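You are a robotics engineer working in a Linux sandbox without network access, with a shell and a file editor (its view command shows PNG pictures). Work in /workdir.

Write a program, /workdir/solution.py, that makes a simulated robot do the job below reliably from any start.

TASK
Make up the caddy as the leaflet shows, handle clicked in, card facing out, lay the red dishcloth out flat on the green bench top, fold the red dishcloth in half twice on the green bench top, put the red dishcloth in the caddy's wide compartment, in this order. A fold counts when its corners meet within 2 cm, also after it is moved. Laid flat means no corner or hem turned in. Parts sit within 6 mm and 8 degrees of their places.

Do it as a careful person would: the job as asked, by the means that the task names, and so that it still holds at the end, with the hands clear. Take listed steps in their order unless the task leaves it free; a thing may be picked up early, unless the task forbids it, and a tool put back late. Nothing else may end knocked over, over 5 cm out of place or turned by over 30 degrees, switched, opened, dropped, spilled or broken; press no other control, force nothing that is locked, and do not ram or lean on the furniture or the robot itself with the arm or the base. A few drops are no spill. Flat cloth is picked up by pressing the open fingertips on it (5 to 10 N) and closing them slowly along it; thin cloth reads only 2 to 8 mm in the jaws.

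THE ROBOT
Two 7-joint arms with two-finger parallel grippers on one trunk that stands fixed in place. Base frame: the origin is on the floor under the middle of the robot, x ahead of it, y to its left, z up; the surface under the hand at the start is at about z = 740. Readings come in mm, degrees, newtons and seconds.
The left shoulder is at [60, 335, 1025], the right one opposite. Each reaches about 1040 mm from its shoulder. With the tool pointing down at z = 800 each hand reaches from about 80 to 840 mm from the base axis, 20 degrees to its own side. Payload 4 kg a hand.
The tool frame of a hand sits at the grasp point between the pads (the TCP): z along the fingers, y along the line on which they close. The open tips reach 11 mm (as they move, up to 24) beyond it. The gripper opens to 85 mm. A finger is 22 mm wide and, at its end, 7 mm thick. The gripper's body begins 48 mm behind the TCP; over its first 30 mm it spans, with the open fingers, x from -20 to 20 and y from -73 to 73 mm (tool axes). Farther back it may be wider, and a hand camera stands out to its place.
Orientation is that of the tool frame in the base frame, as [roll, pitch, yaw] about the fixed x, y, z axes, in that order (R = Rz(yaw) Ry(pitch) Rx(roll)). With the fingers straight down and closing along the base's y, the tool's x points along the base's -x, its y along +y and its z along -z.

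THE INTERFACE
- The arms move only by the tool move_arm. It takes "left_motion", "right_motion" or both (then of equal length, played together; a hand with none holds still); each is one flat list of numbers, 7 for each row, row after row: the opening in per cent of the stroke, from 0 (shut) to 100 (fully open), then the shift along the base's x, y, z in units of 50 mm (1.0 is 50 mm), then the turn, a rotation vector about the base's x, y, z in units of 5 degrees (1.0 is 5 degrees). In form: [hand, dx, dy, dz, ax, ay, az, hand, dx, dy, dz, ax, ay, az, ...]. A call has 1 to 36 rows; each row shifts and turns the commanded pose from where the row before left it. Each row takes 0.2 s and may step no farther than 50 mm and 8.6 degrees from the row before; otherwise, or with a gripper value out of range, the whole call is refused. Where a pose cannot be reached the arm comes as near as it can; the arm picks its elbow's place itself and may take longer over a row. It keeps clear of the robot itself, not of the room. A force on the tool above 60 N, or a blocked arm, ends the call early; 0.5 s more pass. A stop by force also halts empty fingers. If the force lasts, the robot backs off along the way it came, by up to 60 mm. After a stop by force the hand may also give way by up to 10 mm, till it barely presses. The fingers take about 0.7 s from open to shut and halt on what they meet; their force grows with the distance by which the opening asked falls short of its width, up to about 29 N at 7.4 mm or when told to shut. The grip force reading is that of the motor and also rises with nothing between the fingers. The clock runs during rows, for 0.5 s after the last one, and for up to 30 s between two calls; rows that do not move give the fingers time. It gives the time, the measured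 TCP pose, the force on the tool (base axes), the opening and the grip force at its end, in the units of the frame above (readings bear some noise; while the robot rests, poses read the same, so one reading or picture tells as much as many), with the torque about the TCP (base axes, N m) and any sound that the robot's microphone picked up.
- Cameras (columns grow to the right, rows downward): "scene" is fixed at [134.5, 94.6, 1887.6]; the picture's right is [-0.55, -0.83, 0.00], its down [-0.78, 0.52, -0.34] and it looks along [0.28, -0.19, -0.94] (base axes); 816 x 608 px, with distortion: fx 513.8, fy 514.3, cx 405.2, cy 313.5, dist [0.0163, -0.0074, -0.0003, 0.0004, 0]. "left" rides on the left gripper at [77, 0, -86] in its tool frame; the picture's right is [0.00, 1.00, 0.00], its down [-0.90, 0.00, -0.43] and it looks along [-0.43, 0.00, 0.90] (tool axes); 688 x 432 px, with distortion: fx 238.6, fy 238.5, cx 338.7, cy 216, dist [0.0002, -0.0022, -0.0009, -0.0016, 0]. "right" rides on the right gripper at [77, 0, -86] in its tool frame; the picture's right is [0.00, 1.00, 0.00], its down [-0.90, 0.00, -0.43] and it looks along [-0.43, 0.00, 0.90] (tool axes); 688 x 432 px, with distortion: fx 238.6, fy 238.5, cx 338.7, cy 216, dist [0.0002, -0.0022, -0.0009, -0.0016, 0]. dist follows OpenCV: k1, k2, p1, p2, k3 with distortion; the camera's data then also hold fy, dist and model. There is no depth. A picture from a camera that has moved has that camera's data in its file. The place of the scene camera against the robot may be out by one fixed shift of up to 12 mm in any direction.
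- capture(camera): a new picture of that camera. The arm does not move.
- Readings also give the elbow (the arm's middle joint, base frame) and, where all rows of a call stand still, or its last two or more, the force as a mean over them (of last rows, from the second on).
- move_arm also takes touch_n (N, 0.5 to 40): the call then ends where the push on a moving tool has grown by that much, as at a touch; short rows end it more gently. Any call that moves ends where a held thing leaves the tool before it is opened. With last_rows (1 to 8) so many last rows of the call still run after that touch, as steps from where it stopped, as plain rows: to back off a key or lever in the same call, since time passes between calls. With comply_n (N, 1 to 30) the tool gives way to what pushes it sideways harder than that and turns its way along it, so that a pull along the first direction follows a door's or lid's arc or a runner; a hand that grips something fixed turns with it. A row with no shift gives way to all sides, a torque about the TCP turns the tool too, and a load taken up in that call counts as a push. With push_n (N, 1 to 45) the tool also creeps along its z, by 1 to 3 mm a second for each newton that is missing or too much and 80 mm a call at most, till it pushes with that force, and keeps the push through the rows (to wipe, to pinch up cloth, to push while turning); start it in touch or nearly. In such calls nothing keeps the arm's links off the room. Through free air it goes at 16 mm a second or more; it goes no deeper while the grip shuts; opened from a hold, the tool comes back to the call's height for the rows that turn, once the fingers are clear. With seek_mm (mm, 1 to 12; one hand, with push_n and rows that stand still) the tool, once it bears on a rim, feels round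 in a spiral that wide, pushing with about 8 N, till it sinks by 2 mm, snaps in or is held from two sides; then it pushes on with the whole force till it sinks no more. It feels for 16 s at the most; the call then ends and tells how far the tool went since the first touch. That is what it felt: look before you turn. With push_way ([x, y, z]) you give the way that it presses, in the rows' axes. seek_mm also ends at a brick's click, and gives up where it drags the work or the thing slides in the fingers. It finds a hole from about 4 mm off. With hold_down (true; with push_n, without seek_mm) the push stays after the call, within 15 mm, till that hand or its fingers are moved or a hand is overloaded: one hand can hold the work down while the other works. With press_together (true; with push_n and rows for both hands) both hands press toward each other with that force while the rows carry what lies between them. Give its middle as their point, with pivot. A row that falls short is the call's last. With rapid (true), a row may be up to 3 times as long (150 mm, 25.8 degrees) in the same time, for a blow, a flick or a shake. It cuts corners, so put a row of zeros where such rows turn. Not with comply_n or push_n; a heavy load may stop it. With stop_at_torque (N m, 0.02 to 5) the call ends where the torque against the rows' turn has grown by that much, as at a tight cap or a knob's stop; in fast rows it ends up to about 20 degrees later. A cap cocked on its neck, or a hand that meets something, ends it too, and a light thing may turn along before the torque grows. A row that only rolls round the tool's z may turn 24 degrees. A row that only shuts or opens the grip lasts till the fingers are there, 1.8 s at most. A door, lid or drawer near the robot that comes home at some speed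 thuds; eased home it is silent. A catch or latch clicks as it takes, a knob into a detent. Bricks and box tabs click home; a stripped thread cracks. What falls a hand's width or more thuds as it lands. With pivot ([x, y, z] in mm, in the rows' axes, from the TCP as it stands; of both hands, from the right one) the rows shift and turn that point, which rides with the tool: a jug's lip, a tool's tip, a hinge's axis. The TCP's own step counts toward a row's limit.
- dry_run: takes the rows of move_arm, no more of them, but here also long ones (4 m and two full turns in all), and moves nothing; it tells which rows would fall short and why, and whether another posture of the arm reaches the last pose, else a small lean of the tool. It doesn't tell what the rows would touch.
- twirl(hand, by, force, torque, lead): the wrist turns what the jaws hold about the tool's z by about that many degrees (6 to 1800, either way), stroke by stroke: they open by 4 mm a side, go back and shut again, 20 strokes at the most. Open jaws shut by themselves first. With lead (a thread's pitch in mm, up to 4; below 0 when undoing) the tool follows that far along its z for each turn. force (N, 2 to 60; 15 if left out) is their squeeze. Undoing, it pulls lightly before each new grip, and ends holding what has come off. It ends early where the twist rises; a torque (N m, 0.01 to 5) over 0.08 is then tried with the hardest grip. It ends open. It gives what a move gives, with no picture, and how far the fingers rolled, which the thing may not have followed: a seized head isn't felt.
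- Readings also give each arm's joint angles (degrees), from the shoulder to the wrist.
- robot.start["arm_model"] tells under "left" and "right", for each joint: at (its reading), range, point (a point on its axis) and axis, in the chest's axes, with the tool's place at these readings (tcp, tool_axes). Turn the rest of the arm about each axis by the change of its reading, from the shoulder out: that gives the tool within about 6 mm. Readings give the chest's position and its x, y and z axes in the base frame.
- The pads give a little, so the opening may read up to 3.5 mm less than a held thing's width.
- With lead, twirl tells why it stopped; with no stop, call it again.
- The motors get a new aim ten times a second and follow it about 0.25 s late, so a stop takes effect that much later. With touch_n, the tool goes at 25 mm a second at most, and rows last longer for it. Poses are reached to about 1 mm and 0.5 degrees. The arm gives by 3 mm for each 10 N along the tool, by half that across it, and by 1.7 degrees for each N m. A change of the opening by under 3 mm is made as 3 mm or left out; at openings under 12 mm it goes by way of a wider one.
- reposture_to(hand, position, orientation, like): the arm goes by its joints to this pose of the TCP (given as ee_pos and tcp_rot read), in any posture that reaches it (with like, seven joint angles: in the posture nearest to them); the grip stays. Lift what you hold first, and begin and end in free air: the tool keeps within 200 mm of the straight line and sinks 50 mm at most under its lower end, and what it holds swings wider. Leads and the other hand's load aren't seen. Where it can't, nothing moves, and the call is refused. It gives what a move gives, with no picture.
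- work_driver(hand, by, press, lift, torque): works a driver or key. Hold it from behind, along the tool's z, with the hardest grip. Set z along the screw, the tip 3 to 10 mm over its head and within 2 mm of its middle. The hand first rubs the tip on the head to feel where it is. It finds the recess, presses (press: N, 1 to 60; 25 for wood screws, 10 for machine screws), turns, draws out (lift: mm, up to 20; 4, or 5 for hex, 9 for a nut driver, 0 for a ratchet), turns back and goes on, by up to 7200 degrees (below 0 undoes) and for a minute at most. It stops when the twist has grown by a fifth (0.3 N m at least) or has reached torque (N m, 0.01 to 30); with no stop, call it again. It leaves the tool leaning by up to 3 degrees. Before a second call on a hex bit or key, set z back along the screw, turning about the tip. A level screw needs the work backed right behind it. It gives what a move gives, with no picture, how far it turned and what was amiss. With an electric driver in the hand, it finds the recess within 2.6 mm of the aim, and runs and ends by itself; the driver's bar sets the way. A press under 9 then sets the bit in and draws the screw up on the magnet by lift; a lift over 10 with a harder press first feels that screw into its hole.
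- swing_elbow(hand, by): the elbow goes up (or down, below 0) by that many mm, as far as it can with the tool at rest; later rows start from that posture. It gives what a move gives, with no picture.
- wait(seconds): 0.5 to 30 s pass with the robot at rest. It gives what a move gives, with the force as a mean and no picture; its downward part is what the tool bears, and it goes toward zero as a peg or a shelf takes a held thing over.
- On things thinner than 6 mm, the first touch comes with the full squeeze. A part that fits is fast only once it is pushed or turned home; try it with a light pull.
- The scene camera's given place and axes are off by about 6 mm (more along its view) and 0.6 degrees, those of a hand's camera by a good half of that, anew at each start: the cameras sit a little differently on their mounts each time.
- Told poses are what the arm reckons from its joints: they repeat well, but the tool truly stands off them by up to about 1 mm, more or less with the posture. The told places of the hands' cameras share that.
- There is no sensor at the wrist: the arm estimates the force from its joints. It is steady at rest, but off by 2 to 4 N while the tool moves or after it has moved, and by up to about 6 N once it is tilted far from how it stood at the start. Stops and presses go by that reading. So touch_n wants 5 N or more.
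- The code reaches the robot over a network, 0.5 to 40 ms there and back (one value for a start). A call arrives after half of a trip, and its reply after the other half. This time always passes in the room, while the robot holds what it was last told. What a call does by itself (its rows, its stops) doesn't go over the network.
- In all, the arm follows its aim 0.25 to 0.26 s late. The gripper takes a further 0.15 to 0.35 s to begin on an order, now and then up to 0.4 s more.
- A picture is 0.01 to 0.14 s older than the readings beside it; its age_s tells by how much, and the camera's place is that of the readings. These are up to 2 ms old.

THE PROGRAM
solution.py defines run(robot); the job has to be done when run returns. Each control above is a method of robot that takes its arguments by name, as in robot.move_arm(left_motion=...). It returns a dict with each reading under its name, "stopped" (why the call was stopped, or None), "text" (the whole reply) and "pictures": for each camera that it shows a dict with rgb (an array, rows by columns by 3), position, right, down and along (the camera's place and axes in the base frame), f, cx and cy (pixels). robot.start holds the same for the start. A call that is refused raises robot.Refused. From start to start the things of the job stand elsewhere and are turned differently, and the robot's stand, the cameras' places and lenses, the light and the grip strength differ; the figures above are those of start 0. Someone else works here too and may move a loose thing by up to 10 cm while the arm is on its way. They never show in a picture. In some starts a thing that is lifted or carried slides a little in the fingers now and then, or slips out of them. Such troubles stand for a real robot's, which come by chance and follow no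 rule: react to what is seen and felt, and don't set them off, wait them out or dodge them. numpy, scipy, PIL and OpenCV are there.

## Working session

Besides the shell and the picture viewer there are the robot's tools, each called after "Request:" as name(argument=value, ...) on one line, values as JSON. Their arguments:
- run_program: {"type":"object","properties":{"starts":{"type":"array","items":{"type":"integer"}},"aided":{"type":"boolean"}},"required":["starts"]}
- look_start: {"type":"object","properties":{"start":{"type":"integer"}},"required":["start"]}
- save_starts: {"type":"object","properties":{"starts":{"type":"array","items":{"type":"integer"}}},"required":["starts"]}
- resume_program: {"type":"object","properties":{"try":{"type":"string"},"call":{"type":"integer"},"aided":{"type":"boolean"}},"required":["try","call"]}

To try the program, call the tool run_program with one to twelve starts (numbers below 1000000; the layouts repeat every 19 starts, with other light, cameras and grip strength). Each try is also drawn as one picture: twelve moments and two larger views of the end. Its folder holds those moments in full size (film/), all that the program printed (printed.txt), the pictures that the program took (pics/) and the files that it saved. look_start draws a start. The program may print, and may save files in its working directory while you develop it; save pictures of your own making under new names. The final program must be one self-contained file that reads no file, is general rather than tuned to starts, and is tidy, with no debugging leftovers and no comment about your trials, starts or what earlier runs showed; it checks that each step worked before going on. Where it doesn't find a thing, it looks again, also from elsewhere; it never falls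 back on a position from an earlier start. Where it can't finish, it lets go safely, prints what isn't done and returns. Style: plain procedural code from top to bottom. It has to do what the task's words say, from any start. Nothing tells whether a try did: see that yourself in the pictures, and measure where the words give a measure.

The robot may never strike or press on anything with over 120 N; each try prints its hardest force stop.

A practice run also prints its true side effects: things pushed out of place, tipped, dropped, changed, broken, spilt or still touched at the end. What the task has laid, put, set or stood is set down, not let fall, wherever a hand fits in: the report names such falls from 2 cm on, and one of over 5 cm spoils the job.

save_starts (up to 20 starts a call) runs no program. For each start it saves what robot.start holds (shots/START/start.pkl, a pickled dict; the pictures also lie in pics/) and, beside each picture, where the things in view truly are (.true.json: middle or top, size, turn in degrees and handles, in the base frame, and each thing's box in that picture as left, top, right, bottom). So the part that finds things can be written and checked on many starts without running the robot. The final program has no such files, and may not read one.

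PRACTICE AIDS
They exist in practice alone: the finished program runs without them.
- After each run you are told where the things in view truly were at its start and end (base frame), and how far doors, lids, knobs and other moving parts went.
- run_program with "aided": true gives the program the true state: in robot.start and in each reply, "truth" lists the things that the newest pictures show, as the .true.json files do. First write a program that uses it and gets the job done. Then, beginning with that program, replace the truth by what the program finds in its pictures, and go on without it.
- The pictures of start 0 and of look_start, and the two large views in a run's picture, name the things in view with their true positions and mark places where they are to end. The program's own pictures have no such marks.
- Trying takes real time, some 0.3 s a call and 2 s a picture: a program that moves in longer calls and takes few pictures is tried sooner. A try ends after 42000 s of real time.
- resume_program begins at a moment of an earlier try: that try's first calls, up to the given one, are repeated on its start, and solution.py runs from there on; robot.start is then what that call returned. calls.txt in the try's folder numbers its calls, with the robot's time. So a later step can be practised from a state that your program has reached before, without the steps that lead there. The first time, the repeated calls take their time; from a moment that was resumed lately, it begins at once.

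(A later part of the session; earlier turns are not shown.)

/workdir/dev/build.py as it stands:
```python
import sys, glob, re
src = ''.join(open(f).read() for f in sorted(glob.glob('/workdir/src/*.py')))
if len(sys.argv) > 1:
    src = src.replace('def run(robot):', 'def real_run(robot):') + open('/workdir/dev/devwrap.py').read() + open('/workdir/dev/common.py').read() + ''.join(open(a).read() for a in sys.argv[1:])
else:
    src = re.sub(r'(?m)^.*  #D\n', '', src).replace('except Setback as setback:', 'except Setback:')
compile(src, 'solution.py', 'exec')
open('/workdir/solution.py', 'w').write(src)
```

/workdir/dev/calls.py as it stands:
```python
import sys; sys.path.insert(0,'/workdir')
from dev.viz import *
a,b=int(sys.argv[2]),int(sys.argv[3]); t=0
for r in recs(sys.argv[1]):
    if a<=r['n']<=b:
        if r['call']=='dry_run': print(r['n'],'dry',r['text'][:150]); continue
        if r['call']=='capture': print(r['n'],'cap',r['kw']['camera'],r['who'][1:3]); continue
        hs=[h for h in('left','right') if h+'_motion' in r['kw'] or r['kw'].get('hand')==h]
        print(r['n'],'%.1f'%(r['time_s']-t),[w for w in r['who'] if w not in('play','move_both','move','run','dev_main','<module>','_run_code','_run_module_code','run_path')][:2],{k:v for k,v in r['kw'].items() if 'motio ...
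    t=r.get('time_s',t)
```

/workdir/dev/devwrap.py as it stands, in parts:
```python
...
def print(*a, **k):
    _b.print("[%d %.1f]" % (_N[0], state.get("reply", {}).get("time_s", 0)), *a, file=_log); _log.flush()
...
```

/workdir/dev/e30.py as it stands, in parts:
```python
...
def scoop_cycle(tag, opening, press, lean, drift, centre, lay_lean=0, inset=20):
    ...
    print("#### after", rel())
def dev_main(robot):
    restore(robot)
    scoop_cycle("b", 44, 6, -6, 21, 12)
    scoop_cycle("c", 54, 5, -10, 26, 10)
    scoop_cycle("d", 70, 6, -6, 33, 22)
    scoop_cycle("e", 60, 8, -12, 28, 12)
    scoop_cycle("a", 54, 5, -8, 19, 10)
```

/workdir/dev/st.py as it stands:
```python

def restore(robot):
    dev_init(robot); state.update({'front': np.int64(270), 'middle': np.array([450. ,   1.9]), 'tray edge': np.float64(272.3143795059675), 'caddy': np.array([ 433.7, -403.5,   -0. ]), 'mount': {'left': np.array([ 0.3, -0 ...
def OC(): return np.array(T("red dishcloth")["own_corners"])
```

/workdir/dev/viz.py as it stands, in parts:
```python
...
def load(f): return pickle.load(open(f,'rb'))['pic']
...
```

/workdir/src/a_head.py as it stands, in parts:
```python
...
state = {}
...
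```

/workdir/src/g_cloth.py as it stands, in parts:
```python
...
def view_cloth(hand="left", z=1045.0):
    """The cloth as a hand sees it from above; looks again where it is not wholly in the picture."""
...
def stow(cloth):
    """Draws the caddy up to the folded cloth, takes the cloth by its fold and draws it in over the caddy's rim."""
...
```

```bash
cd /workdir; cat dev/tc.py; python dev/tc.py 040_10:2-9; python dev/calls.py runs/040_start10 2 9; python - <<'E'
import pickle
recs=[]
with open('runs/040_start10/rec.pkl','rb') as f:
    while True:
        try: recs.append(pickle.load(f))
        except EOFError: break
t=[t for t in recs[1]['truth'] if 'dishcloth' in t['name']][0]
print(t)
E
```

```text
import sys; sys.path.insert(0,'/workdir')
from dev.viz import *
for a in sys.argv[1:]:
  run,rg=a.split(':'); lo,hi=map(int,rg.split('-')); print(run)
  for r in recs('runs/'+run.replace('_','_start')):
    c=tr(r,'red dishcloth')
    if lo<=r['n']<=hi and c and r['call'] not in ('capture','dry_run'):
        hs=[h for h in('left','right') if h+'_motion' in r['kw'] and r[h+'_ee_pos'][2]<990]
        print(r['n'],'%.0f'%r['time_s'],[w for w in r['who'] if w not in('play','move_both','move','travel')][0],*['%s %d,%d,%d w%.0f'%(h[0],*r[h+'_ee_pos'],r[h+'_width']) for h in hs],'|'," ".join("%d,%d,%d" % (x, y, z - 740) for x, y, z in c['own_corners']),'top',c['top_z']-740)
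040_10
5 357 pinch l 453,72,788 w44 r 457,-40,788 w44 | 326,-58,1 322,-55,2 322,-63,2 327,-61,4 top 24.0
6 359 pinch l 453,73,767 w44 r 457,-41,767 w44 | 326,-59,1 322,-55,2 322,-64,2 329,-61,5 top 20.0
7 360 pinch l 454,74,765 w45 r 457,-40,765 w44 | 326,-59,1 322,-55,2 322,-64,2 329,-61,5 top 20.0
8 363 slide_fingers l 433,71,766 w4 r 437,-40,770 w6 | 321,-56,1 317,-52,2 317,-61,2 340,-62,5 top 26.0
9 364 pinch l 431,72,785 w4 r 436,-41,789 w3 | 323,-57,1 319,-54,2 319,-62,2 346,-64,4 top 45.0
2 cap left ['look', 'view_cloth']
3 dry every row is in reach
4 dry every row is in reach
5 5.3 ['pinch', 'scoop_cycle'] {} l n19 [453.6, 72.7, 788.5] w44.4 F[-0.3, 0.3, -0.7] j r n19 [457.7, -40.0, 788.3] w44.4 F[-2.6, 0.0, 0.7] j 
6 1.6 ['pinch', 'scoop_cycle'] {'touch_n': 10} l n5 [453.3, 73.7, 767.6] w44.4 F[0.2, 1.1, 0.6] j r n5 [457.2, -41.0, 767.3] w44.4 F[-3.0, -0.6, 0.8] j 
7 1.1 ['pinch', 'scoop_cycle'] {'push_n': 6} l n3 [454.1, 74.0, 765.0] w44.8 F[-0.2, 2.6, 5.0] j r n3 [457.7, -40.9, 765.0] w44.4 F[-2.9, -2.2, 5.8] j 
8 3.1 ['slide_fingers', 'pinch'] {'push_n': 6} l n13 [433.4, 71.4, 766.4] w3.6 F[1.1, 0.1, 6.5] j r n13 [437.3, -40.9, 770.4] w6.0 F[0.0, 1.1, 7.2] j 
9 1.5 ['pinch', 'scoop_cycle'] {} l n2 [431.7, 72.0, 785.3] w3.6 F[-0.1, 2.0, 0.3] j r n2 [436.6, -41.7, 789.0] w2.8 F[-0.4, 0.5, -0.3] j 
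{'name': 'red dishcloth', 'centre': [389.0, 12.0, 745.0], 'corners': [[321.0, 91.0, 741.0], [322.0, -63.0, 742.0], [469.0, -52.0, 752.0], [453.0, 90.0, 742.0]], 'top_z': 764.0, 'own_corners': [[326.0, -58.0, 741.0], [322.0, -55.0, 742.0], [322.0, -63.0, 742.0], [327.0, -61.0, 744.0]], 'lies_open': 0.25}
```

```bash
cd /workdir; cat src/f_see_cloth.py
```

```text
# ---------------------------------------------------------------- seeing the cloth

def disc(radius):
    return cv2.getStructuringElement(cv2.MORPH_ELLIPSE, (2 * radius + 1, 2 * radius + 1))


def cloth_colours(picture):
    """Each pixel's redness against the bench, and whether it belongs to the cloth."""
    rgb = cv2.GaussianBlur(picture["rgb"].astype(np.float32), (0, 0), 0.7) + 4
    redness = np.log(rgb[..., 0] / rgb[..., 1])
    blueness = np.log(rgb[..., 2] / rgb[..., 1])
    bench = (redness < -0.03) & (redness > -0.4) & (rgb[..., 1] > 60)
    bench_red, bench_blue = (np.median(c[bench]) if bench.any() else 0.0 for c in (redness, blueness))
    redness, blueness = redness - bench_red, blueness - bench_blue
    red = (redness > 0.6) & (blueness > -0.2 * redness + 0.02) & (rgb[..., 0] > 50)
    red = cv2.morphologyEx(red.astype(np.uint8), cv2.MORPH_OPEN, disc(1))
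    pale = (redness > 0.18) & (blueness > -0.06 - 0.3 * redness) & (rgb[..., 0] > 60)
    mask = (red > 0) | (pale & (cv2.dilate(red, disc(14)) > 0))
    return redness, mask.astype(np.float32)


def see_cloth(picture, middle, z=BENCH_Z + 2, half=320):
    """The cloth from above: its outline, its whole red checks and those of its own corners that lie clear."""
    redness, mask = (plan_view(picture, image, middle, half, z) for image in cloth_colours(picture))
    mask = cv2.morphologyEx((mask > 0.5).astype(np.uint8), cv2.MORPH_CLOSE, disc(6))
    found = cv2.findContours(cv2.morphologyEx(mask, cv2.MORPH_OPEN, disc(1)), cv2.RETR_EXTERNAL, cv2.CHAIN_APPROX_NONE)[0]
    if not found or max(map(cv2.contourArea, found)) < 2500:
        return None
    contour = max(found, key=cv2.contourArea)
    mask = cv2.fillPoly(np.zeros_like(mask), [contour], 1)
    origin = np.asarray(middle[:2], float) - half
    cloth = {"outline": contour[::-1, 0] + origin, "mask": mask, "redness": redness, "origin": origin,
             "area": float(mask.sum()), "middle": np.argwhere(mask).mean(0)[::-1] + origin}
    red = (redness > np.mean(np.percentile(redness[mask > 0], [15, 70]))) & (mask > 0)
    red = cv2.morphologyEx(red.astype(np.uint8), cv2.MORPH_OPEN, disc(2))
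    quads = [quad_of(c[:, 0] + origin) for c in cv2.findContours(red, cv2.RETR_EXTERNAL, cv2.CHAIN_APPROX_NONE)[0]]
    cloth["checks"] = [quad for quad in quads if quad is not None]
    corners = [corner for quad in cloth["checks"] for corner in own_corners(cloth, quad)]
    cloth["corners"] = sorted((c for c in corners if c["flaw"] < 13 and in_view(picture, c["tip"] - 10 * c["inward"])),
                              key=lambda corner: corner["flaw"])
    cloth["whole"] = in_view(picture, cloth["outline"])
    cloth["all corners"] = corners  #D
    return cloth


def in_view(picture, points):
    points = np.atleast_2d(points)
    column, line = project(picture, np.column_stack([points, np.full(len(points), BENCH_Z)])).T
    return bool(np.all((np.abs(column - picture["cx"]) < 325) & (line > 4) & (line < picture["free rows"] + 4)))


def fit_line(points):
    middle = points.mean(0)
    return middle, np.linalg.svd(points - middle, full_matrices=False)[2][0]


def crossing(line, other_line):
    (a, way_a), (b, way_b) = line, other_line
    return a + way_a * np.linalg.lstsq(np.stack([way_a, -way_b], 1), b - a, rcond=None)[0][0]


def quad_of(points):
    """The four corners of a red patch, anticlockwise, if it is a whole check."""
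    middle, size, turn = cv2.minAreaRect(points.astype(np.float32))
    if min(size) < 0.7 * CHECK or max(size) > 1.35 * CHECK:
        return None
    bearing = np.degrees(np.arctan2(*(points - middle).T[::-1]))
    sides = [points[np.abs(wrap(bearing - turn - 90 * k)) < 33] for k in range(4)]
    if min(map(len, sides)) < 5:
        return None
    lines = [fit_line(side) for side in sides]
    quad = np.array([crossing(lines[k - 1], lines[k]) for k in range(4)])
    stray = [abs(cv2.pointPolygonTest(quad.astype(np.float32), tuple(p), True)) for p in points[::4]]
    return quad if np.mean(stray) < 1.3 else None


def read_at(cloth, name, points):
    """The values of one of the cloth's maps at places on the bench."""
    at = np.clip(np.round(points - cloth["origin"]).astype(int), 0, len(cloth[name]) - 1)
    return cloth[name][at[..., 1], at[..., 0]]


def own_corners(cloth, quad):
    """The corners of a check at which the cloth ends on two sides, just as the weave's pattern does."""
    beyond = np.arange(0.5, 24)
    ends = []
    for k in range(4):
        a, b = quad[k - 1], quad[k]
        outward = unit(a + b - quad[k - 2] - quad[k - 3])
        cover = read_at(cloth, "mask", np.linspace(a, b, 12)[1:-1, None] + beyond[:, None] * outward)
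        ends.append(min(((cover != (beyond < hem + 1)).sum(1).mean(), hem) for hem in (1.0, STRIPE)))
    corners = []
    for k in range(4):
        (miss_a, hem_a), (miss_b, hem_b) = ends[k], ends[(k + 1) % 4]
        edges = [quad[k - 1] - quad[k], quad[(k + 1) % 4] - quad[k]]
        ways = [unit(edge) for edge in edges]
        flaw = miss_a + miss_b + 12 * abs(ways[0] @ ways[1]) + sum(abs(np.linalg.norm(e) - CHECK) for e in edges) / 2
        if max(miss_a, miss_b) < 5:
            corners.append({"tip": quad[k] - hem_b * ways[0] - hem_a * ways[1], "ways": ways, "flaw": flaw,
                            "inward": unit(ways[0] + ways[1]), "pale": [hem_a == STRIPE, hem_b == STRIPE]})
    return corners


def tip_of(cloth, way=None):
    """The outline's outermost point, along a way if one is given, and the way from it into the cloth."""
    offsets = cloth["outline"] - cloth["middle"]
    tip = cloth["outline"][np.argmax(np.linalg.norm(offsets, axis=1) if way is None else offsets @ way)]
    points = np.argwhere(cloth["mask"])[:, ::-1] + cloth["origin"] - tip
    return {"tip": tip, "inward": unit(points[np.linalg.norm(points, axis=1) < 70].mean(0))}


def free_hem(cloth, corner):
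    """Of the two hems at a corner the one that lies free farther: that length, its way, and the way into the cloth."""
    hems = []
    for way, into in (corner["ways"], corner["ways"][::-1]):
        line = corner["tip"] + np.arange(20, 140)[:, None] * way
        free = read_at(cloth, "mask", line + 8 * into) > read_at(cloth, "mask", line - 8 * into)
        hems.append((20 + np.argmin(np.append(free, False)), way, into))
    return max(hems, key=lambda hem: hem[0])


def border_of(cloth):
    """The outline at every millimetre: its points, their ways along, and how well these agree with the weave."""
    points = gaussian_filter(cloth["outline"], (2, 0), mode="wrap")
    travelled = np.cumsum(np.linalg.norm(points - np.roll(points, 1, 0), axis=1))
    points = np.stack([np.interp(np.arange(travelled[-1]), travelled, axis) for axis in points.T], 1)
    ways = np.array([unit(step) for step in np.roll(points, -14, 0) - np.roll(points, 14, 0)])
    along_y, along_x = np.gradient(cv2.GaussianBlur(cloth["redness"], (0, 0), 1.5))
    slope = (along_x + 1j * along_y) * cv2.erode(cloth["mask"], disc(6))
    cloth["weave"] = gaussian_filter(slope ** 4 / (np.abs(slope) ** 2 + 1e-9), 12) / (gaussian_filter(np.abs(slope) ** 2, 12) + 1e-9)
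    weave = read_at(cloth, "weave", points + 18 * left_of(ways.T).T)
    return points, ways, (weave / (ways @ [1, 1j]) ** 4).real


def hems_of(cloth):
    """The long, smooth pieces of the outline that run with the weave, each with a pinch near either end."""
    points, ways, agreement = border_of(cloth)
    bend = 1 - np.sum(np.roll(ways, 14, 0) * np.roll(ways, -14, 0), 1)
    bend = gaussian_filter(bend, 3, mode="wrap")
    breaks = np.flatnonzero((bend > 0.42) & (bend > np.roll(bend, 1)) & (bend >= np.roll(bend, -1)))
    hems = []
    for first, last in zip(breaks, np.roll(breaks, -1)):
        piece = (first + np.arange((last - first - 1) % len(points) + 2)) % len(points)
        gains = np.where(np.minimum(np.arange(len(piece)), np.arange(len(piece))[::-1]) < 16, 0.2, agreement[piece] - 0.05)
        total = np.cumsum(gains)
        end = np.argmax(total - np.minimum.accumulate(total))
        piece = piece[np.argmin(total[:end + 1]):end + 1]
        if not 150 < len(piece) < 1.15 * SIDE or agreement[piece].mean() < 0.25:
            continue
        pinches = [pinch_by_hem(cloth, points[piece[::sign]], sign) for sign in (1, -1)]
        if None not in pinches and np.linalg.norm(pinches[0]["place"] - pinches[1]["place"]) > 112:
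            hems.append({"pinches": pinches, "into": left_of(unit(points[piece[-1]] - points[piece[0]])),
                         "length": min(len(piece) + 8, SIDE) - sum(pinch["inset"] for pinch in pinches),
                         "worth": len(piece) * (0.6 + 0.5 * agreement[piece].mean()) + 35 * sum(p["corner"] for p in pinches)})
    return hems


def pinch_by_hem(cloth, run, sign):
    """The first place along a piece of outline where both fingers stand on the cloth and leave a flap outside."""
    for corner in cloth["corners"]:
        if np.linalg.norm(corner["tip"] - run[0]) < 22:
            into, along = sorted(corner["ways"], key=lambda way: way @ (run[60] - run[10]))
            into = unit(into + sign * left_of(unit(run[80] - run[10])))
            return {"place": corner["tip"] + 15 * along + 39 * into, "into": into, "inset": 15, "corner": True}
    for inset in range(15, 70, 3):
        along = unit(run[inset + 45] - run[max(inset - 15, 12)])
        into = sign * left_of(along)
        soles = run[inset] + np.arange(14, 68)[:, None, None] * into + np.array([-12, 0, 12])[:, None] * along
        if read_at(cloth, "mask", soles).all():
            return {"place": run[inset] + 39 * into, "into": into, "inset": inset, "corner": False}
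    return None


def place_by_tail(cloth, tip):
    """A place at the outline a hand's breadth from a tip, on the side that looks most like a hem, and the way along."""
    points, ways, agreement = border_of(cloth)
    sides = [(np.argmin(np.linalg.norm(points - tip, axis=1)) + sign * np.arange(50, 111)) % len(points) for sign in (1, -1)]
    k = max(sides, key=lambda side: agreement[side].mean() + ways[side[8]] @ ways[side[-8]])[30]
    return points[k] + 15 * left_of(ways[k]), ways[k]


def lies_flat(cloth):
    """Whether all checks show whole and all four corners lie clear, a side's length from each other."""
    tips = np.array([corner["tip"] for corner in cloth["corners"]]).reshape(-1, 2)
    sides = [np.linalg.norm(a - b) for k, a in enumerate(tips) for b in tips[:k]]
    errors = [np.abs(np.linalg.norm(quad - np.roll(quad, 1, 0), axis=1) - CHECK).max() for quad in cloth["checks"]]
    print("flat?", np.sort(sides), len(errors), max(errors, default=0)); TC()  #D
    return len(tips) == 4 and min(sides) > SIDE - 14 and len(errors) == 36 and max(errors) < 9


def rectangle_of(cloth, towards):
    """The rectangle round the cloth: its middle, its axis nearest to a way, its length along and across that."""
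    middle, size, turn = cv2.minAreaRect(cloth["outline"].astype(np.float32))
    quarters = int(round(wrap(angle_of(towards) - turn) / 90))
    return np.array(middle), heading(turn + 90 * quarters), np.roll(size, quarters)


def section(cloth, point, way):
    """The cloth along a line: the distances from the point at which it lies, and its redness there."""
    ticks = np.arange(-220, 221)
    band = point + ticks[:, None, None] * way + np.arange(-7, 8)[:, None] * left_of(way)
    inside = np.flatnonzero(read_at(cloth, "mask", band).mean(1) > 0.5)
    if len(inside) < 60:
        raise Setback("the dishcloth does not lie as expected")
    span = slice(inside[0], inside[-1] + 1)
    return ticks[span], read_at(cloth, "redness", band).mean(1)[span]


def half_way(cloth, point, way):
    """The weave's middle on a line across the cloth; it borders the fourth stripe from the pale hem."""
    ticks, redness = section(cloth, point, way)
    sign = 1 if redness[3:9].mean() < redness[-9:-3].mean() else -1
    near = np.abs(ticks - ticks.mean() - sign * STRIPE / 2) < 22
    paleness = np.clip((redness[near].max() + redness[near].min()) / 2 - redness[near], 0, None)
    return point + way * (np.average(ticks[near], weights=paleness) - sign * STRIPE / 2)


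def fold_line(cloth, way):
    """The two ends, right and left, of the line on which the cloth folds in half along a way."""
    middle, way, size = rectangle_of(cloth, way)
    right, left = (half_way(cloth, middle + side * (size[1] / 2 - 28) * left_of(way), way) for side in (-1, 1))
    ticks, _ = section(cloth, (right + left) / 2, unit(left - right))
    return [(right + left) / 2 + end * unit(left - right) for end in (ticks[0] + 1, ticks[-1] - 1)]
```

```bash
cd /workdir; cat dev/cz.py dev/pm.py; python - <<'E'
import cv2, numpy as np
a=cv2.imread('runs/040_start10/p002.png'); b=cv2.imread('runs/040_start10/p010.png'); c=cv2.imread('runs/040_start10/p018.png')
def z(i,x0,y0,x1,y1,s): return cv2.resize(i[y0:y1,x0:x1],None,fx=s,fy=s,interpolation=cv2.INTER_CUBIC)
top=np.hstack([z(a,260,40,420,200,4),z(c,260,40,420,200,4)])
bot=z(b,130,130,557,380,3)[:, :1280]
cv2.imwrite('pics/a.png',np.vstack([top,bot]))
E
```

```text
"""zoomed plan views: cz.py cols half res run:n,n..."""
import sys; sys.path.insert(0,'/workdir')
from dev.viz import *
from dev.cl import cloth_view
ims=[]
for a in sys.argv[4:]:
    run='runs/'+a.split(':')[0].replace('_','_start'); ns=[int(n) for n in a.split(':')[1].split(',')]
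    ims+=[cloth_view(r,float(sys.argv[2]),float(sys.argv[3])) for r in shots(run) if r['n'] in ns]
sheet(ims,int(sys.argv[1]))
"""pm.py cols scale run:n[:crop] ..."""
import sys; sys.path.insert(0,'/workdir')
from dev.viz import *
ims=[]
for a in sys.argv[3:]:
    run,ns=a.split(':')[:2]; run='runs/'+run.replace('_','_start')
    for n in ns.split(','):
        im=cv2.imread('%s/p%03d.png'%(run,int(n)))
        if len(a.split(':'))>2: x0,y0,x1,y1=map(int,a.split(':')[2].split(',')); im=np.ascontiguousarray(im[y0:y1,x0:x1])
        ims.append(label(im,a.split(':')[0]+' '+n))
sheet(ims,int(sys.argv[1]),s=float(sys.argv[2]))
```

View /workdir/pics/a.png

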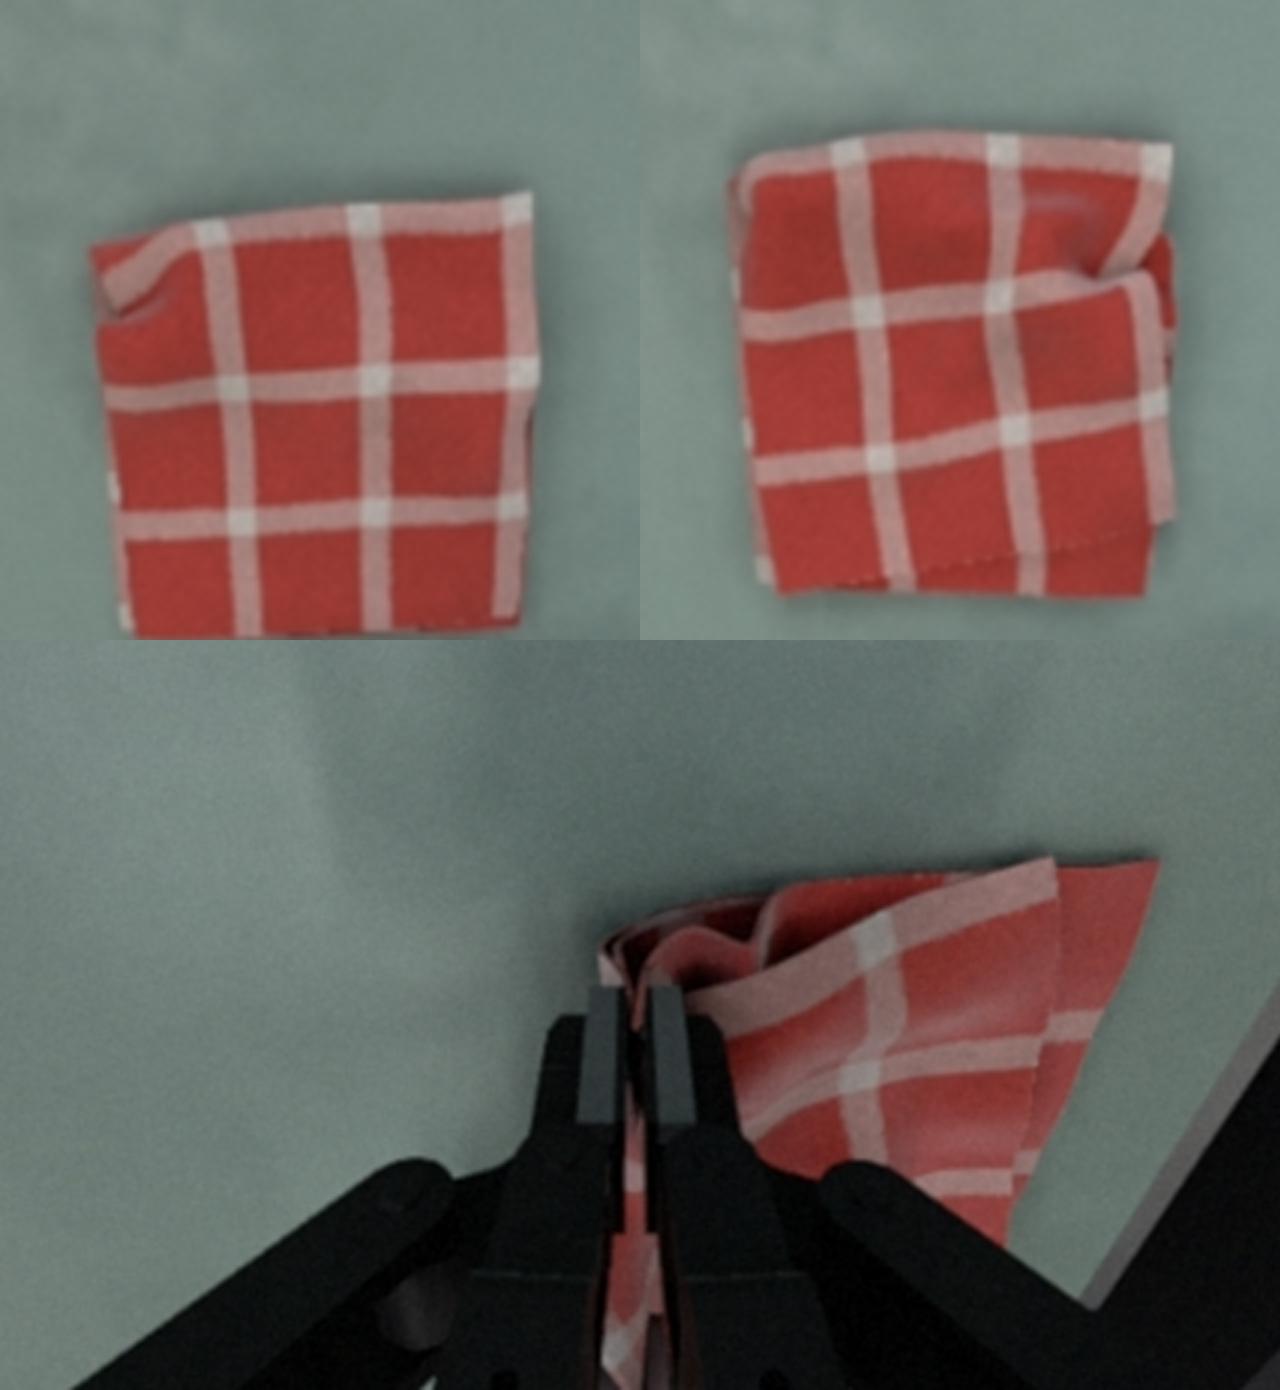

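```bash
cd /workdir
python - <<'E'
s=open('dev/e30.py').read()
s=s[:s.index('def dev_main')]+'''def dev_main(robot):
    restore(robot)
    for k in range(3): scoop_cycle("d%d" % k, 72, 6, -5, 35, 20)
    view_cloth(z=1000)
'''
open('dev/e31.py','w').write(s)
E
python dev/build.py dev/st.py dev/e31.py
```

```text
(no output)
```

Request:
resume_program(try="039_start10", call=160, aided=true)

```text
start 10: the program ran to its end; ended at 447 s after 50 calls; force stops 0; side effects: none; picture: runs/041_start10/film.png
truly, at the start (base frame, mm): teal caddy middle [525.0, -181.0, 760.0], turned -88.0 degrees; white caddy insert middle [493.0, 390.0, 771.0], turned -6.0 degrees; dish gel bottle middle [401.0, 473.0, 810.0], turned -96.0 degrees; scouring powder tub middle [393.0, 401.0, 796.0], turned -96.0 degrees; pot brush middle [385.0, 329.0, 790.0], turned -96.0 degrees; combo price card middle [332.0, 458.0, 773.0], turned -96.0 degrees; green scouring pad middle [319.0, 347.0, 771.0], turned -96.0 degrees; teal caddy handle middle [557.0, 384.0, 811.0], turned -6.0 degrees; red dishcloth middle [491.0, 35.0, 760.0], its own corners [[448.0, 84.0, 741.0], [418.0, -29.0, 769.0], [491.0, -79.0, 772.0], [585.0, 81.0, 741.0]], 30% lying open; green bench top top [670.0, 65.0, 740.0], turned 90.0 degrees; caddy's wide compartment top [515.0, -232.0, 744.0], turned -88.0 degrees; caddy parts tray middle [443.0, 396.0, 755.0], turned -96.0 degrees; caddy leaflet middle [845.0, 15.0, 873.0], turned -92.0 degrees; yellow t-shirt middle [798.0, 459.0, 772.0], its own corners (two of the hem, then the upper outer ends) [[719.0, 455.0, 741.0], [791.0, 463.0, 741.0], [847.0, 361.0, 741.0], [743.0, 536.0, 741.0]], the middle of its top edge [882.0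, 436.0, 745.0], 20% lying open
truly, at the end (base frame, mm): teal caddy middle [435.0, -274.0, 760.0], turned -180.0 degrees; white caddy insert middle [493.0, 390.0, 771.0], turned -6.0 degrees; dish gel bottle middle [401.0, 473.0, 810.0], turned -96.0 degrees; scouring powder tub middle [393.0, 401.0, 796.0], turned -96.0 degrees; pot brush middle [385.0, 329.0, 790.0], turned -96.0 degrees; combo price card middle [332.0, 458.0, 773.0], turned -96.0 degrees; green scouring pad middle [319.0, 347.0, 771.0], turned -96.0 degrees; teal caddy handle middle [557.0, 384.0, 811.0], turned -6.0 degrees; red dishcloth middle [433.0, 17.0, 747.0], its own corners [[366.0, -53.0, 741.0], [367.0, -53.0, 743.0], [367.0, -60.0, 743.0], [382.0, -60.0, 746.0]], 24% lying open; green bench top top [670.0, 65.0, 740.0], turned 90.0 degrees; caddy's wide compartment top [385.0, -263.0, 744.0], turned -180.0 degrees
```

```bash
cd /workdir; cut -c1-230 runs/041_start10/log.txt | grep -v "hangs\|laid\|see:"; ls runs/041_start10/*.png; python - <<'E'
import cv2, numpy as np, glob
fs=sorted(glob.glob('runs/041_start10/p0*.png')); ims=[cv2.imread(f) for f in fs]
def z(i,x0,y0,x1,y1,s): return cv2.resize(i[y0:y1,x0:x1],None,fx=s,fy=s,interpolation=cv2.INTER_CUBIC)
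top=np.hstack([z(i,260,50,420,210,2) for i in ims[0::2]])
bot=np.hstack([z(i,290,170,503,330,2) for i in ims[1::2]])
W=min(top.shape[1],bot.shape[1]); cv2.imwrite('pics/a.png',np.vstack([top[:,:W],bot[:,:W]]))
E
```

```text
[2 351.8] ####  d0 (72, 6, -5, 35, 20) before ([[2.0, -2.0, -2.0, 3.0], [1.0, 4.0, -4.0, -2.0]], 8) size [152.1 157.1]
[8 364.4] pinch [('left', array([412.3,  72.2, 766.9, 272.4,  -4.5,  -5.4]), 7.6), ('right', array([417.1, -42.7, 768.5,  92.4,  -4.9,   4.7]), 8.4)]
[8 364.4]       cloth 323,-57,1 319,-53,2 316,-60,2 325,-59,5 d [5, 7, 9, 4, 7, 9] open 0.19
[9 365.3]    lifted [7.6, 7.6]
[9 365.3] #### moved [4. 4. 2. 7.] [7.6, 7.6]
[12 369.0]       cloth 246,-37,54 239,-36,57 238,-38,55 228,-36,73 d [7, 3, 20, 26, 8, 19] open 0.07
[13 372.1]       cloth 358,-44,1 359,-43,3 353,-47,4 365,-47,6 d [2, 7, 12, 9, 6, 7] open 0.18
[15 375.1] #### after ([[-0.0, -0.0, -6.0, 6.0], [1.0, 3.0, -1.0, -2.0]], 12)
[18 382.2] ####  d1 (72, 6, -5, 35, 20) before ([[-0.0, -0.0, -6.0, 6.0], [1.0, 3.0, -1.0, -2.0]], 12) size [145.8 156. ]
[24 395.1] pinch [('left', array([443.6,  77.9, 766.7, 267.8,  -4.9,  -5.1]), 9.2), ('right', array([439.7, -31.1, 768.1,  87.4,  -4.6,   5.3]), 7.6)]
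[24 395.1]       cloth 358,-47,1 359,-45,3 353,-50,4 365,-50,6 d [3, 7, 12, 9, 6, 8] open 0.17
[25 396.0]    lifted [7.1, 7.1]
[25 396.0] #### moved [-2. -2. -2.  1.] [7.1, 7.1]
[28 400.4]       cloth 230,-48,66 226,-46,70 228,-53,72 219,-48,91 d [6, 7, 21, 27, 8, 22] open 0.07
[29 404.1]       cloth 368,-53,1 368,-51,3 369,-59,4 383,-58,6 d [2, 8, 14, 16, 6, 16] open 0.17
[31 407.8] #### after ([[-4.0, -4.0, -3.0, 10.0], [2.0, 4.0, -3.0, -3.0]], 15)
[34 415.0] ####  d2 (72, 6, -5, 35, 20) before ([[-4.0, -4.0, -3.0, 10.0], [2.0, 4.0, -3.0, -3.0]], 15) size [145.9 158.2]
[40 428.4] pinch [('left', array([453.3,  75.6, 766.7, 271.6,  -4.7,  -5.2]), 8.0), ('right', array([457.4, -32.4, 769.1,  91.4,  -4.6,   5.1]), 8.0)]
[40 428.4]       cloth 369,-58,1 369,-56,3 370,-63,3 385,-61,6 d [2, 7, 15, 17, 5, 17] open 0.18
[41 429.3]    lifted [8.0, 8.0]
[41 429.3] #### moved [4. 4. 3. 4.] [8.0, 8.0]
[44 433.6]       cloth 233,-45,59 228,-48,67 229,-55,69 225,-52,88 d [9, 7, 19, 30, 14, 21] open 0.07
[45 436.6]       cloth 367,-54,1 369,-54,3 369,-61,3 384,-61,6 d [2, 7, 15, 19, 7, 16] open 0.18
[47 439.4] #### after ([[-4.0, -4.0, -4.0, 12.0], [4.0, 4.0, -4.0, -4.0]], 18)
runs/041_start10/film.png
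runs/041_start10/p002.png
runs/041_start10/p010.png
runs/041_start10/p018.png
runs/041_start10/p026.png
runs/041_start10/p034.png
runs/041_start10/p042.png
runs/041_start10/p050.png
```

View /workdir/pics/a.png

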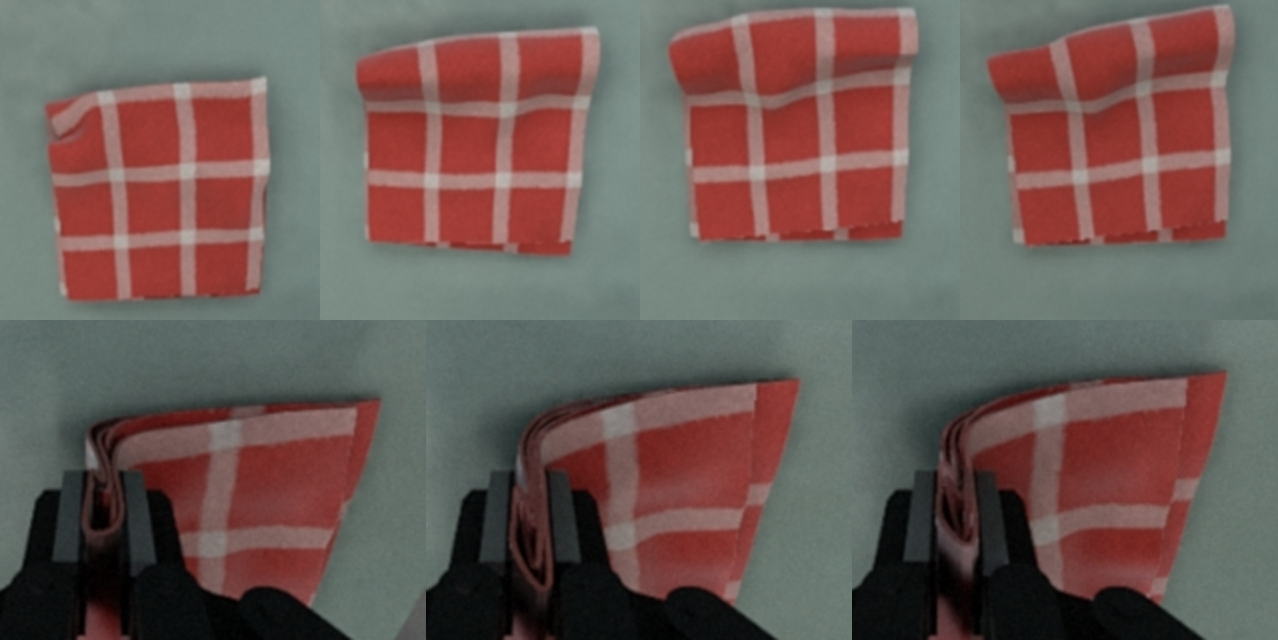

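```bash
cd /workdir
cat src/e_assembly.py
```

```text
# ---------------------------------------------------------------- moving the caddy

def survey(hand, name, foot, near, turn):
    """Finds a large thing from high above its side of the bench; gives its place and the picture."""
    for shift in ((0, 0), (50, 0), (-40, 80), (0, -100)):
        picture = look(hand, [*(near[:2] + shift), BENCH_Z], 1080, 180)
        place = spot(picture, name, foot, near, 220, turn)
        if place is not None:
            return place, picture
    raise Trouble(f"the {name} is not to be seen")


def slide_caddy(path, hold):
    """Slides the caddy over the bench top with the right hand, from the first place of a path to its last."""
    point, z, wide = hold
    steps = [p for a, b in zip(path, path[1:]) for p in np.linspace(a, b, 2 + int(abs(b[2] - a[2]) / 10))]
    turn = min(range(-810, 811, 180),
               key=lambda t: max(abs(p[2] + t - easy_yaw("right", on(p, point))) for p in steps))
    poses = [pose(on(p, point), z + 2, p[2] + turn) for p in steps]
    set_opening("right", min(85, wide + 25))
    go_to("right", shifted(poses[0], dz=42), 950)
    move("right", shifted(poses[0], dz=-2), touch_n=10)
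    grip("right", 0)
    print("caddy grip", width("right"), here("right") - poses[0])  #D
    if abs(width("right") - wide) < 4:
        move("right", *poses, speed=120, turn=30)
        move("right", shifted(poses[-1], dz=-2))
    grip("right", min(85, wide + 25))
    move("right", shifted(here("right"), dz=50))
    travel("right", at_height(here("right"), 950))


def bring_caddy(goal, hold, turn_at=None):
    """Brings the caddy to a place, turning it clear of the cloth, and checks that it stands there."""
    for _ in range(4):
        caddy = state["caddy"] = locate("right", "caddy", BENCH_Z, state["caddy"])
        goal = np.append(goal[:2], caddy[2] + wrap(goal[2] - caddy[2] + 10) - 10)
        if np.linalg.norm((goal - caddy)[:2]) < 15 and abs(goal[2] - caddy[2]) < 4:
            caddy[2] = wrap(caddy[2])
            return
        turning = turn_at is not None and abs(goal[2] - caddy[2]) > 10
        detour = [np.append(turn_at, caddy[2]), np.append(turn_at, goal[2])] if turning else []
        slide_caddy([caddy, *detour, goal], hold)
        state["caddy"] = goal
    raise Trouble("the caddy could not be moved")


def heap_edge(picture):
    """How far to the right the cloth reaches."""
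    cloth = see_cloth(picture, [state["front"] + 230, 30])
    if cloth is None:
        raise Trouble("the dishcloth is not to be seen")
    print("heap", cloth["outline"].min(0), cloth["outline"].max(0))  #D
    state["cloth"] = cloth["middle"]
    return cloth["outline"][:, 1].min()


def set_caddy_beside_cloth(edge, yaw, hold):
    """Stands the caddy at a yaw just clear of the cloth, where the left arm reaches it; gives the cloth's edge."""
    front = state["front"]
    for _ in range(3):
        turn_at = [front + 155, min(state["caddy"][1] - 40, edge - 215)]
        bring_caddy(np.array([front + 150, edge - 180, yaw]), hold, turn_at)
        edge = heap_edge(look("right", [front + 220, edge - 130, BENCH_Z], 1080, 180))
        if edge - state["caddy"][1] > 160:
            rest("right")
            return edge
    raise Trouble("the dishcloth does not come clear of the caddy")


# ---------------------------------------------------------------- making up the caddy

def hold_pose(name, place, foot, lean):
    """The left hand's pose when it holds a part that stands at a place."""
    part = PARTS[name]
    xy = on(place, part["tips"])
    yaw = nearest_yaw("left", xy, place[2] + part["turn"], 360, easy_yaw("left", xy))
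    p = pose(xy, foot + part["tips"][2], yaw, -lean * heading(yaw))
    p[:3] -= TIP * tool_axes(p)[:, 2]
    return p


def look_at_seat(name):
    """Finds anew what takes a part: the insert for the round things, the caddy for the rest."""
    base = "insert" if name in HOLES else "caddy"
    state[base] = locate("left", base, CADDY_Z if name in HOLES else BENCH_Z, state[base])


def home_of(name):
    """A part's place in the caddy and the height of its foot."""
    base, home = state["insert" if name in HOLES else "caddy"], PARTS[name]["home"]
    return np.append(on(base, home), base[2]), CADDY_Z + home[2]


def lean_for(name, place):
    """The lean of the grip that suits the arm both where the part stands and over its place in the caddy."""
    def strain(lean):
        near = stretch_of("left", hold_pose(name, place, TRAY_Z, lean))
        far = stretch_of("left", shifted(hold_pose(name, *home_of(name), lean), dz=60))
        return abs(lean - PARTS[name]["lean"]) + 5 * max(0, 252 - near) + max(0, far - 688)
    return min(range(-30, 36), key=strain)


def carry_height(name):
    return CLEAR_Z + PARTS[name]["tips"][2] + TIP


def let_go_of(name):
    grip("left", PARTS[name]["width"] + 14)
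    move("left", shifted(here("left"), dz=35), speed=80)
    travel("left", at_height(here("left"), 940))


def pick_up(name, p):
    """Grips a part and lifts it clear; tells whether it is in the jaws."""
    wide = PARTS[name]["width"]
    set_opening("left", min(85, wide + 22))
    go_to("left", shifted(p, dz=35))
    move("left", p, touch_n=8)
    grip("left", 0)
    print("grip", name, width("left"), here("left") - p)  #D
    if abs(width("left") - wide) > 4 or width("left") < 0.3 or here("left")[2] > p[2] + 6:
        grip("left", min(85, wide + 22))
        travel("left", at_height(here("left"), 940))
        return False
    state["holds"]["left"] = wide / 3
    move("left", shifted(p, dz=35), speed=60)
    travel("left", at_height(p, carry_height(name)))
    return True


def carry_to_seat(name, lean):
    """Carries a held part over its seat, keeping well in from the bench's edge; gives the pose in which it sits."""
    start, end = here("left"), at_height(hold_pose(name, *home_of(name), lean), carry_height(name))
    stations = [start + share * (end - start) for share in (0.2, 0.8)]
    travel("left", *[shifted(p, max(0, state["front"] + 130 - p[0]) * AHEAD) for p in stations], end)
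    if not caddy_unmoved():
        state["caddy"] = locate("left", "caddy", BENCH_Z, state["caddy"])
        if name in HOLES:
            look_at_seat(name)
    return hold_pose(name, *home_of(name), lean)


def lower_into_seat(name, p):
    """Lowers a held part into its seat, feeling round for it where it meets the rim; tells whether it went in."""
    depth = PARTS[name]["depth"]
    go_to("left", shifted(p, dz=depth + 25), carry_height(name))
    if name in HOLES:
        shifts = [d * heading(p[3] + angle) for d, angle in ((0, 0), (2, 0), (2, 180), (2, 90), (2, 270), (4, 0), (4, 180))]
    else:
        way = heading(p[3] + (0 if name in ("insert", "pad") else 90))
        shifts = [d * way for d in ((0, 2) if name == "insert" else (0, 1.5, -1.5, 3, -3))]
    for shift in shifts:
        aim = shifted(p, shift)
        move("left", shifted(aim, dz=depth + 12), speed=60)
        move("left", shifted(aim, dz=-3), speed=15, touch_n=6)
        print("seat", name, here("left") - p, force("left"), TRUE(name))  #D
        if here("left")[2] < p[2] + depth - 12:
            return True
        move("left", at_height(here("left"), p[2] + depth + 12), speed=60)
    return False


def click_in():
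    """Pushes the handle down, harder each time, until its catches are heard to take."""
    for _ in range(4):
        if not state["clicked"]:
            move("left", shifted(here("left"), dz=-10), speed=10, touch_n=12)
            print("push", here("left"), force("left"), state["clicked"])  #D
    return state["clicked"]


def set_back(name, p):
    go_to("left", shifted(p, dz=45), carry_height(name))
    move("left", shifted(p, dz=-2), speed=20, touch_n=6)
    let_go_of(name)


def fell_into_seat(name, lean):
    """Whether a part that has left the fingers was already so deep in its seat that it can only have gone home."""
    offset = here("left") - hold_pose(name, *home_of(name), lean)
    return name != "handle" and np.linalg.norm(offset[:2]) < 6 and offset[2] < PARTS[name]["depth"] - 10


def install(name):
    """Takes a part from the tray to its place; one that slips or will not go in is found and gripped anew."""
    print("=====", name)  #D
    x, y, turn = PARTS[name]["tray"]
    place = np.append(on(state["tray"], (x, y)), state["tray"][2] + turn)
    for _ in range(6):
        look_at_seat(name)
        place = locate("left", name, TRAY_Z, place)
        lean = lean_for(name, place)
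        source = hold_pose(name, place, TRAY_Z, lean)
        state.update(clicked=False, taken=(name, source))
        try:
            if not pick_up(name, source):
                continue
            if not lower_into_seat(name, carry_to_seat(name, lean)) or (name == "handle" and not click_in()):
                set_back(name, source)
                continue
        except Slipped:
            print("SLIPPED", here("left"), TRUE(name))  #D
            if not fell_into_seat(name, lean):
                place += (here("left") - source)[[0, 1, 3]]
                grip("left", PARTS[name]["width"] + 14)
                continue
        let_go_of(name)
        print("home", name, "lean", lean, TRUE(name))  #D
        if name != "insert":
            return
        home, foot = home_of(name)
        place = state["insert"] = locate("left", name, foot, home)
        if np.linalg.norm((place - home)[:2]) < 6:
            return
    raise Trouble(f"the {name} does not go into its place")


def survey_bench():
    """Finds the tray, the caddy, the bench's edges and the cloth; gives how far to the right the cloth reaches."""
    for hand in HANDS:
        ready_arm(hand)
    state["tray"], _ = survey("left", "insert", TRAY_Z, np.array([470.0, 380.0, 0.0]), 40)
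    caddy, picture = survey("right", "caddy", BENCH_Z, np.array([480.0, -230.0, 0.0]), 180)
    state["caddy"] = calibrate("right", caddy)
    picture = remounted(picture, state["mount"]["right"])
    state["front"], state["right end"] = bench_corner(picture)
    print("bench", state["front"], state["right end"])  #D
    return heap_edge(picture)


def park_caddy():
    """Stands the caddy at the right end of the bench and notes the room that is then free for the cloth."""
    rest("left")
    bring_caddy(np.array([state["front"] + 165, max(state["right end"] + 130, -460), 0]), BY_POCKET)
    state["tray edge"] = on(state["tray"], [(95, -110), (-195, -110)])[:, 1].min()
    state["middle"] = np.array([state["front"] + 180, (state["tray edge"] + state["caddy"][1] + 135) / 2])


def make_up_caddy():
    edge = set_caddy_beside_cloth(survey_bench(), -90, BY_CHANNEL)
    state["caddy"] = calibrate("left", state["caddy"])
    for name in PARTS:
        if name == "pad":
            rest("left")
            set_caddy_beside_cloth(edge, 0, BY_POCKET)
        install(name)
    park_caddy()
```

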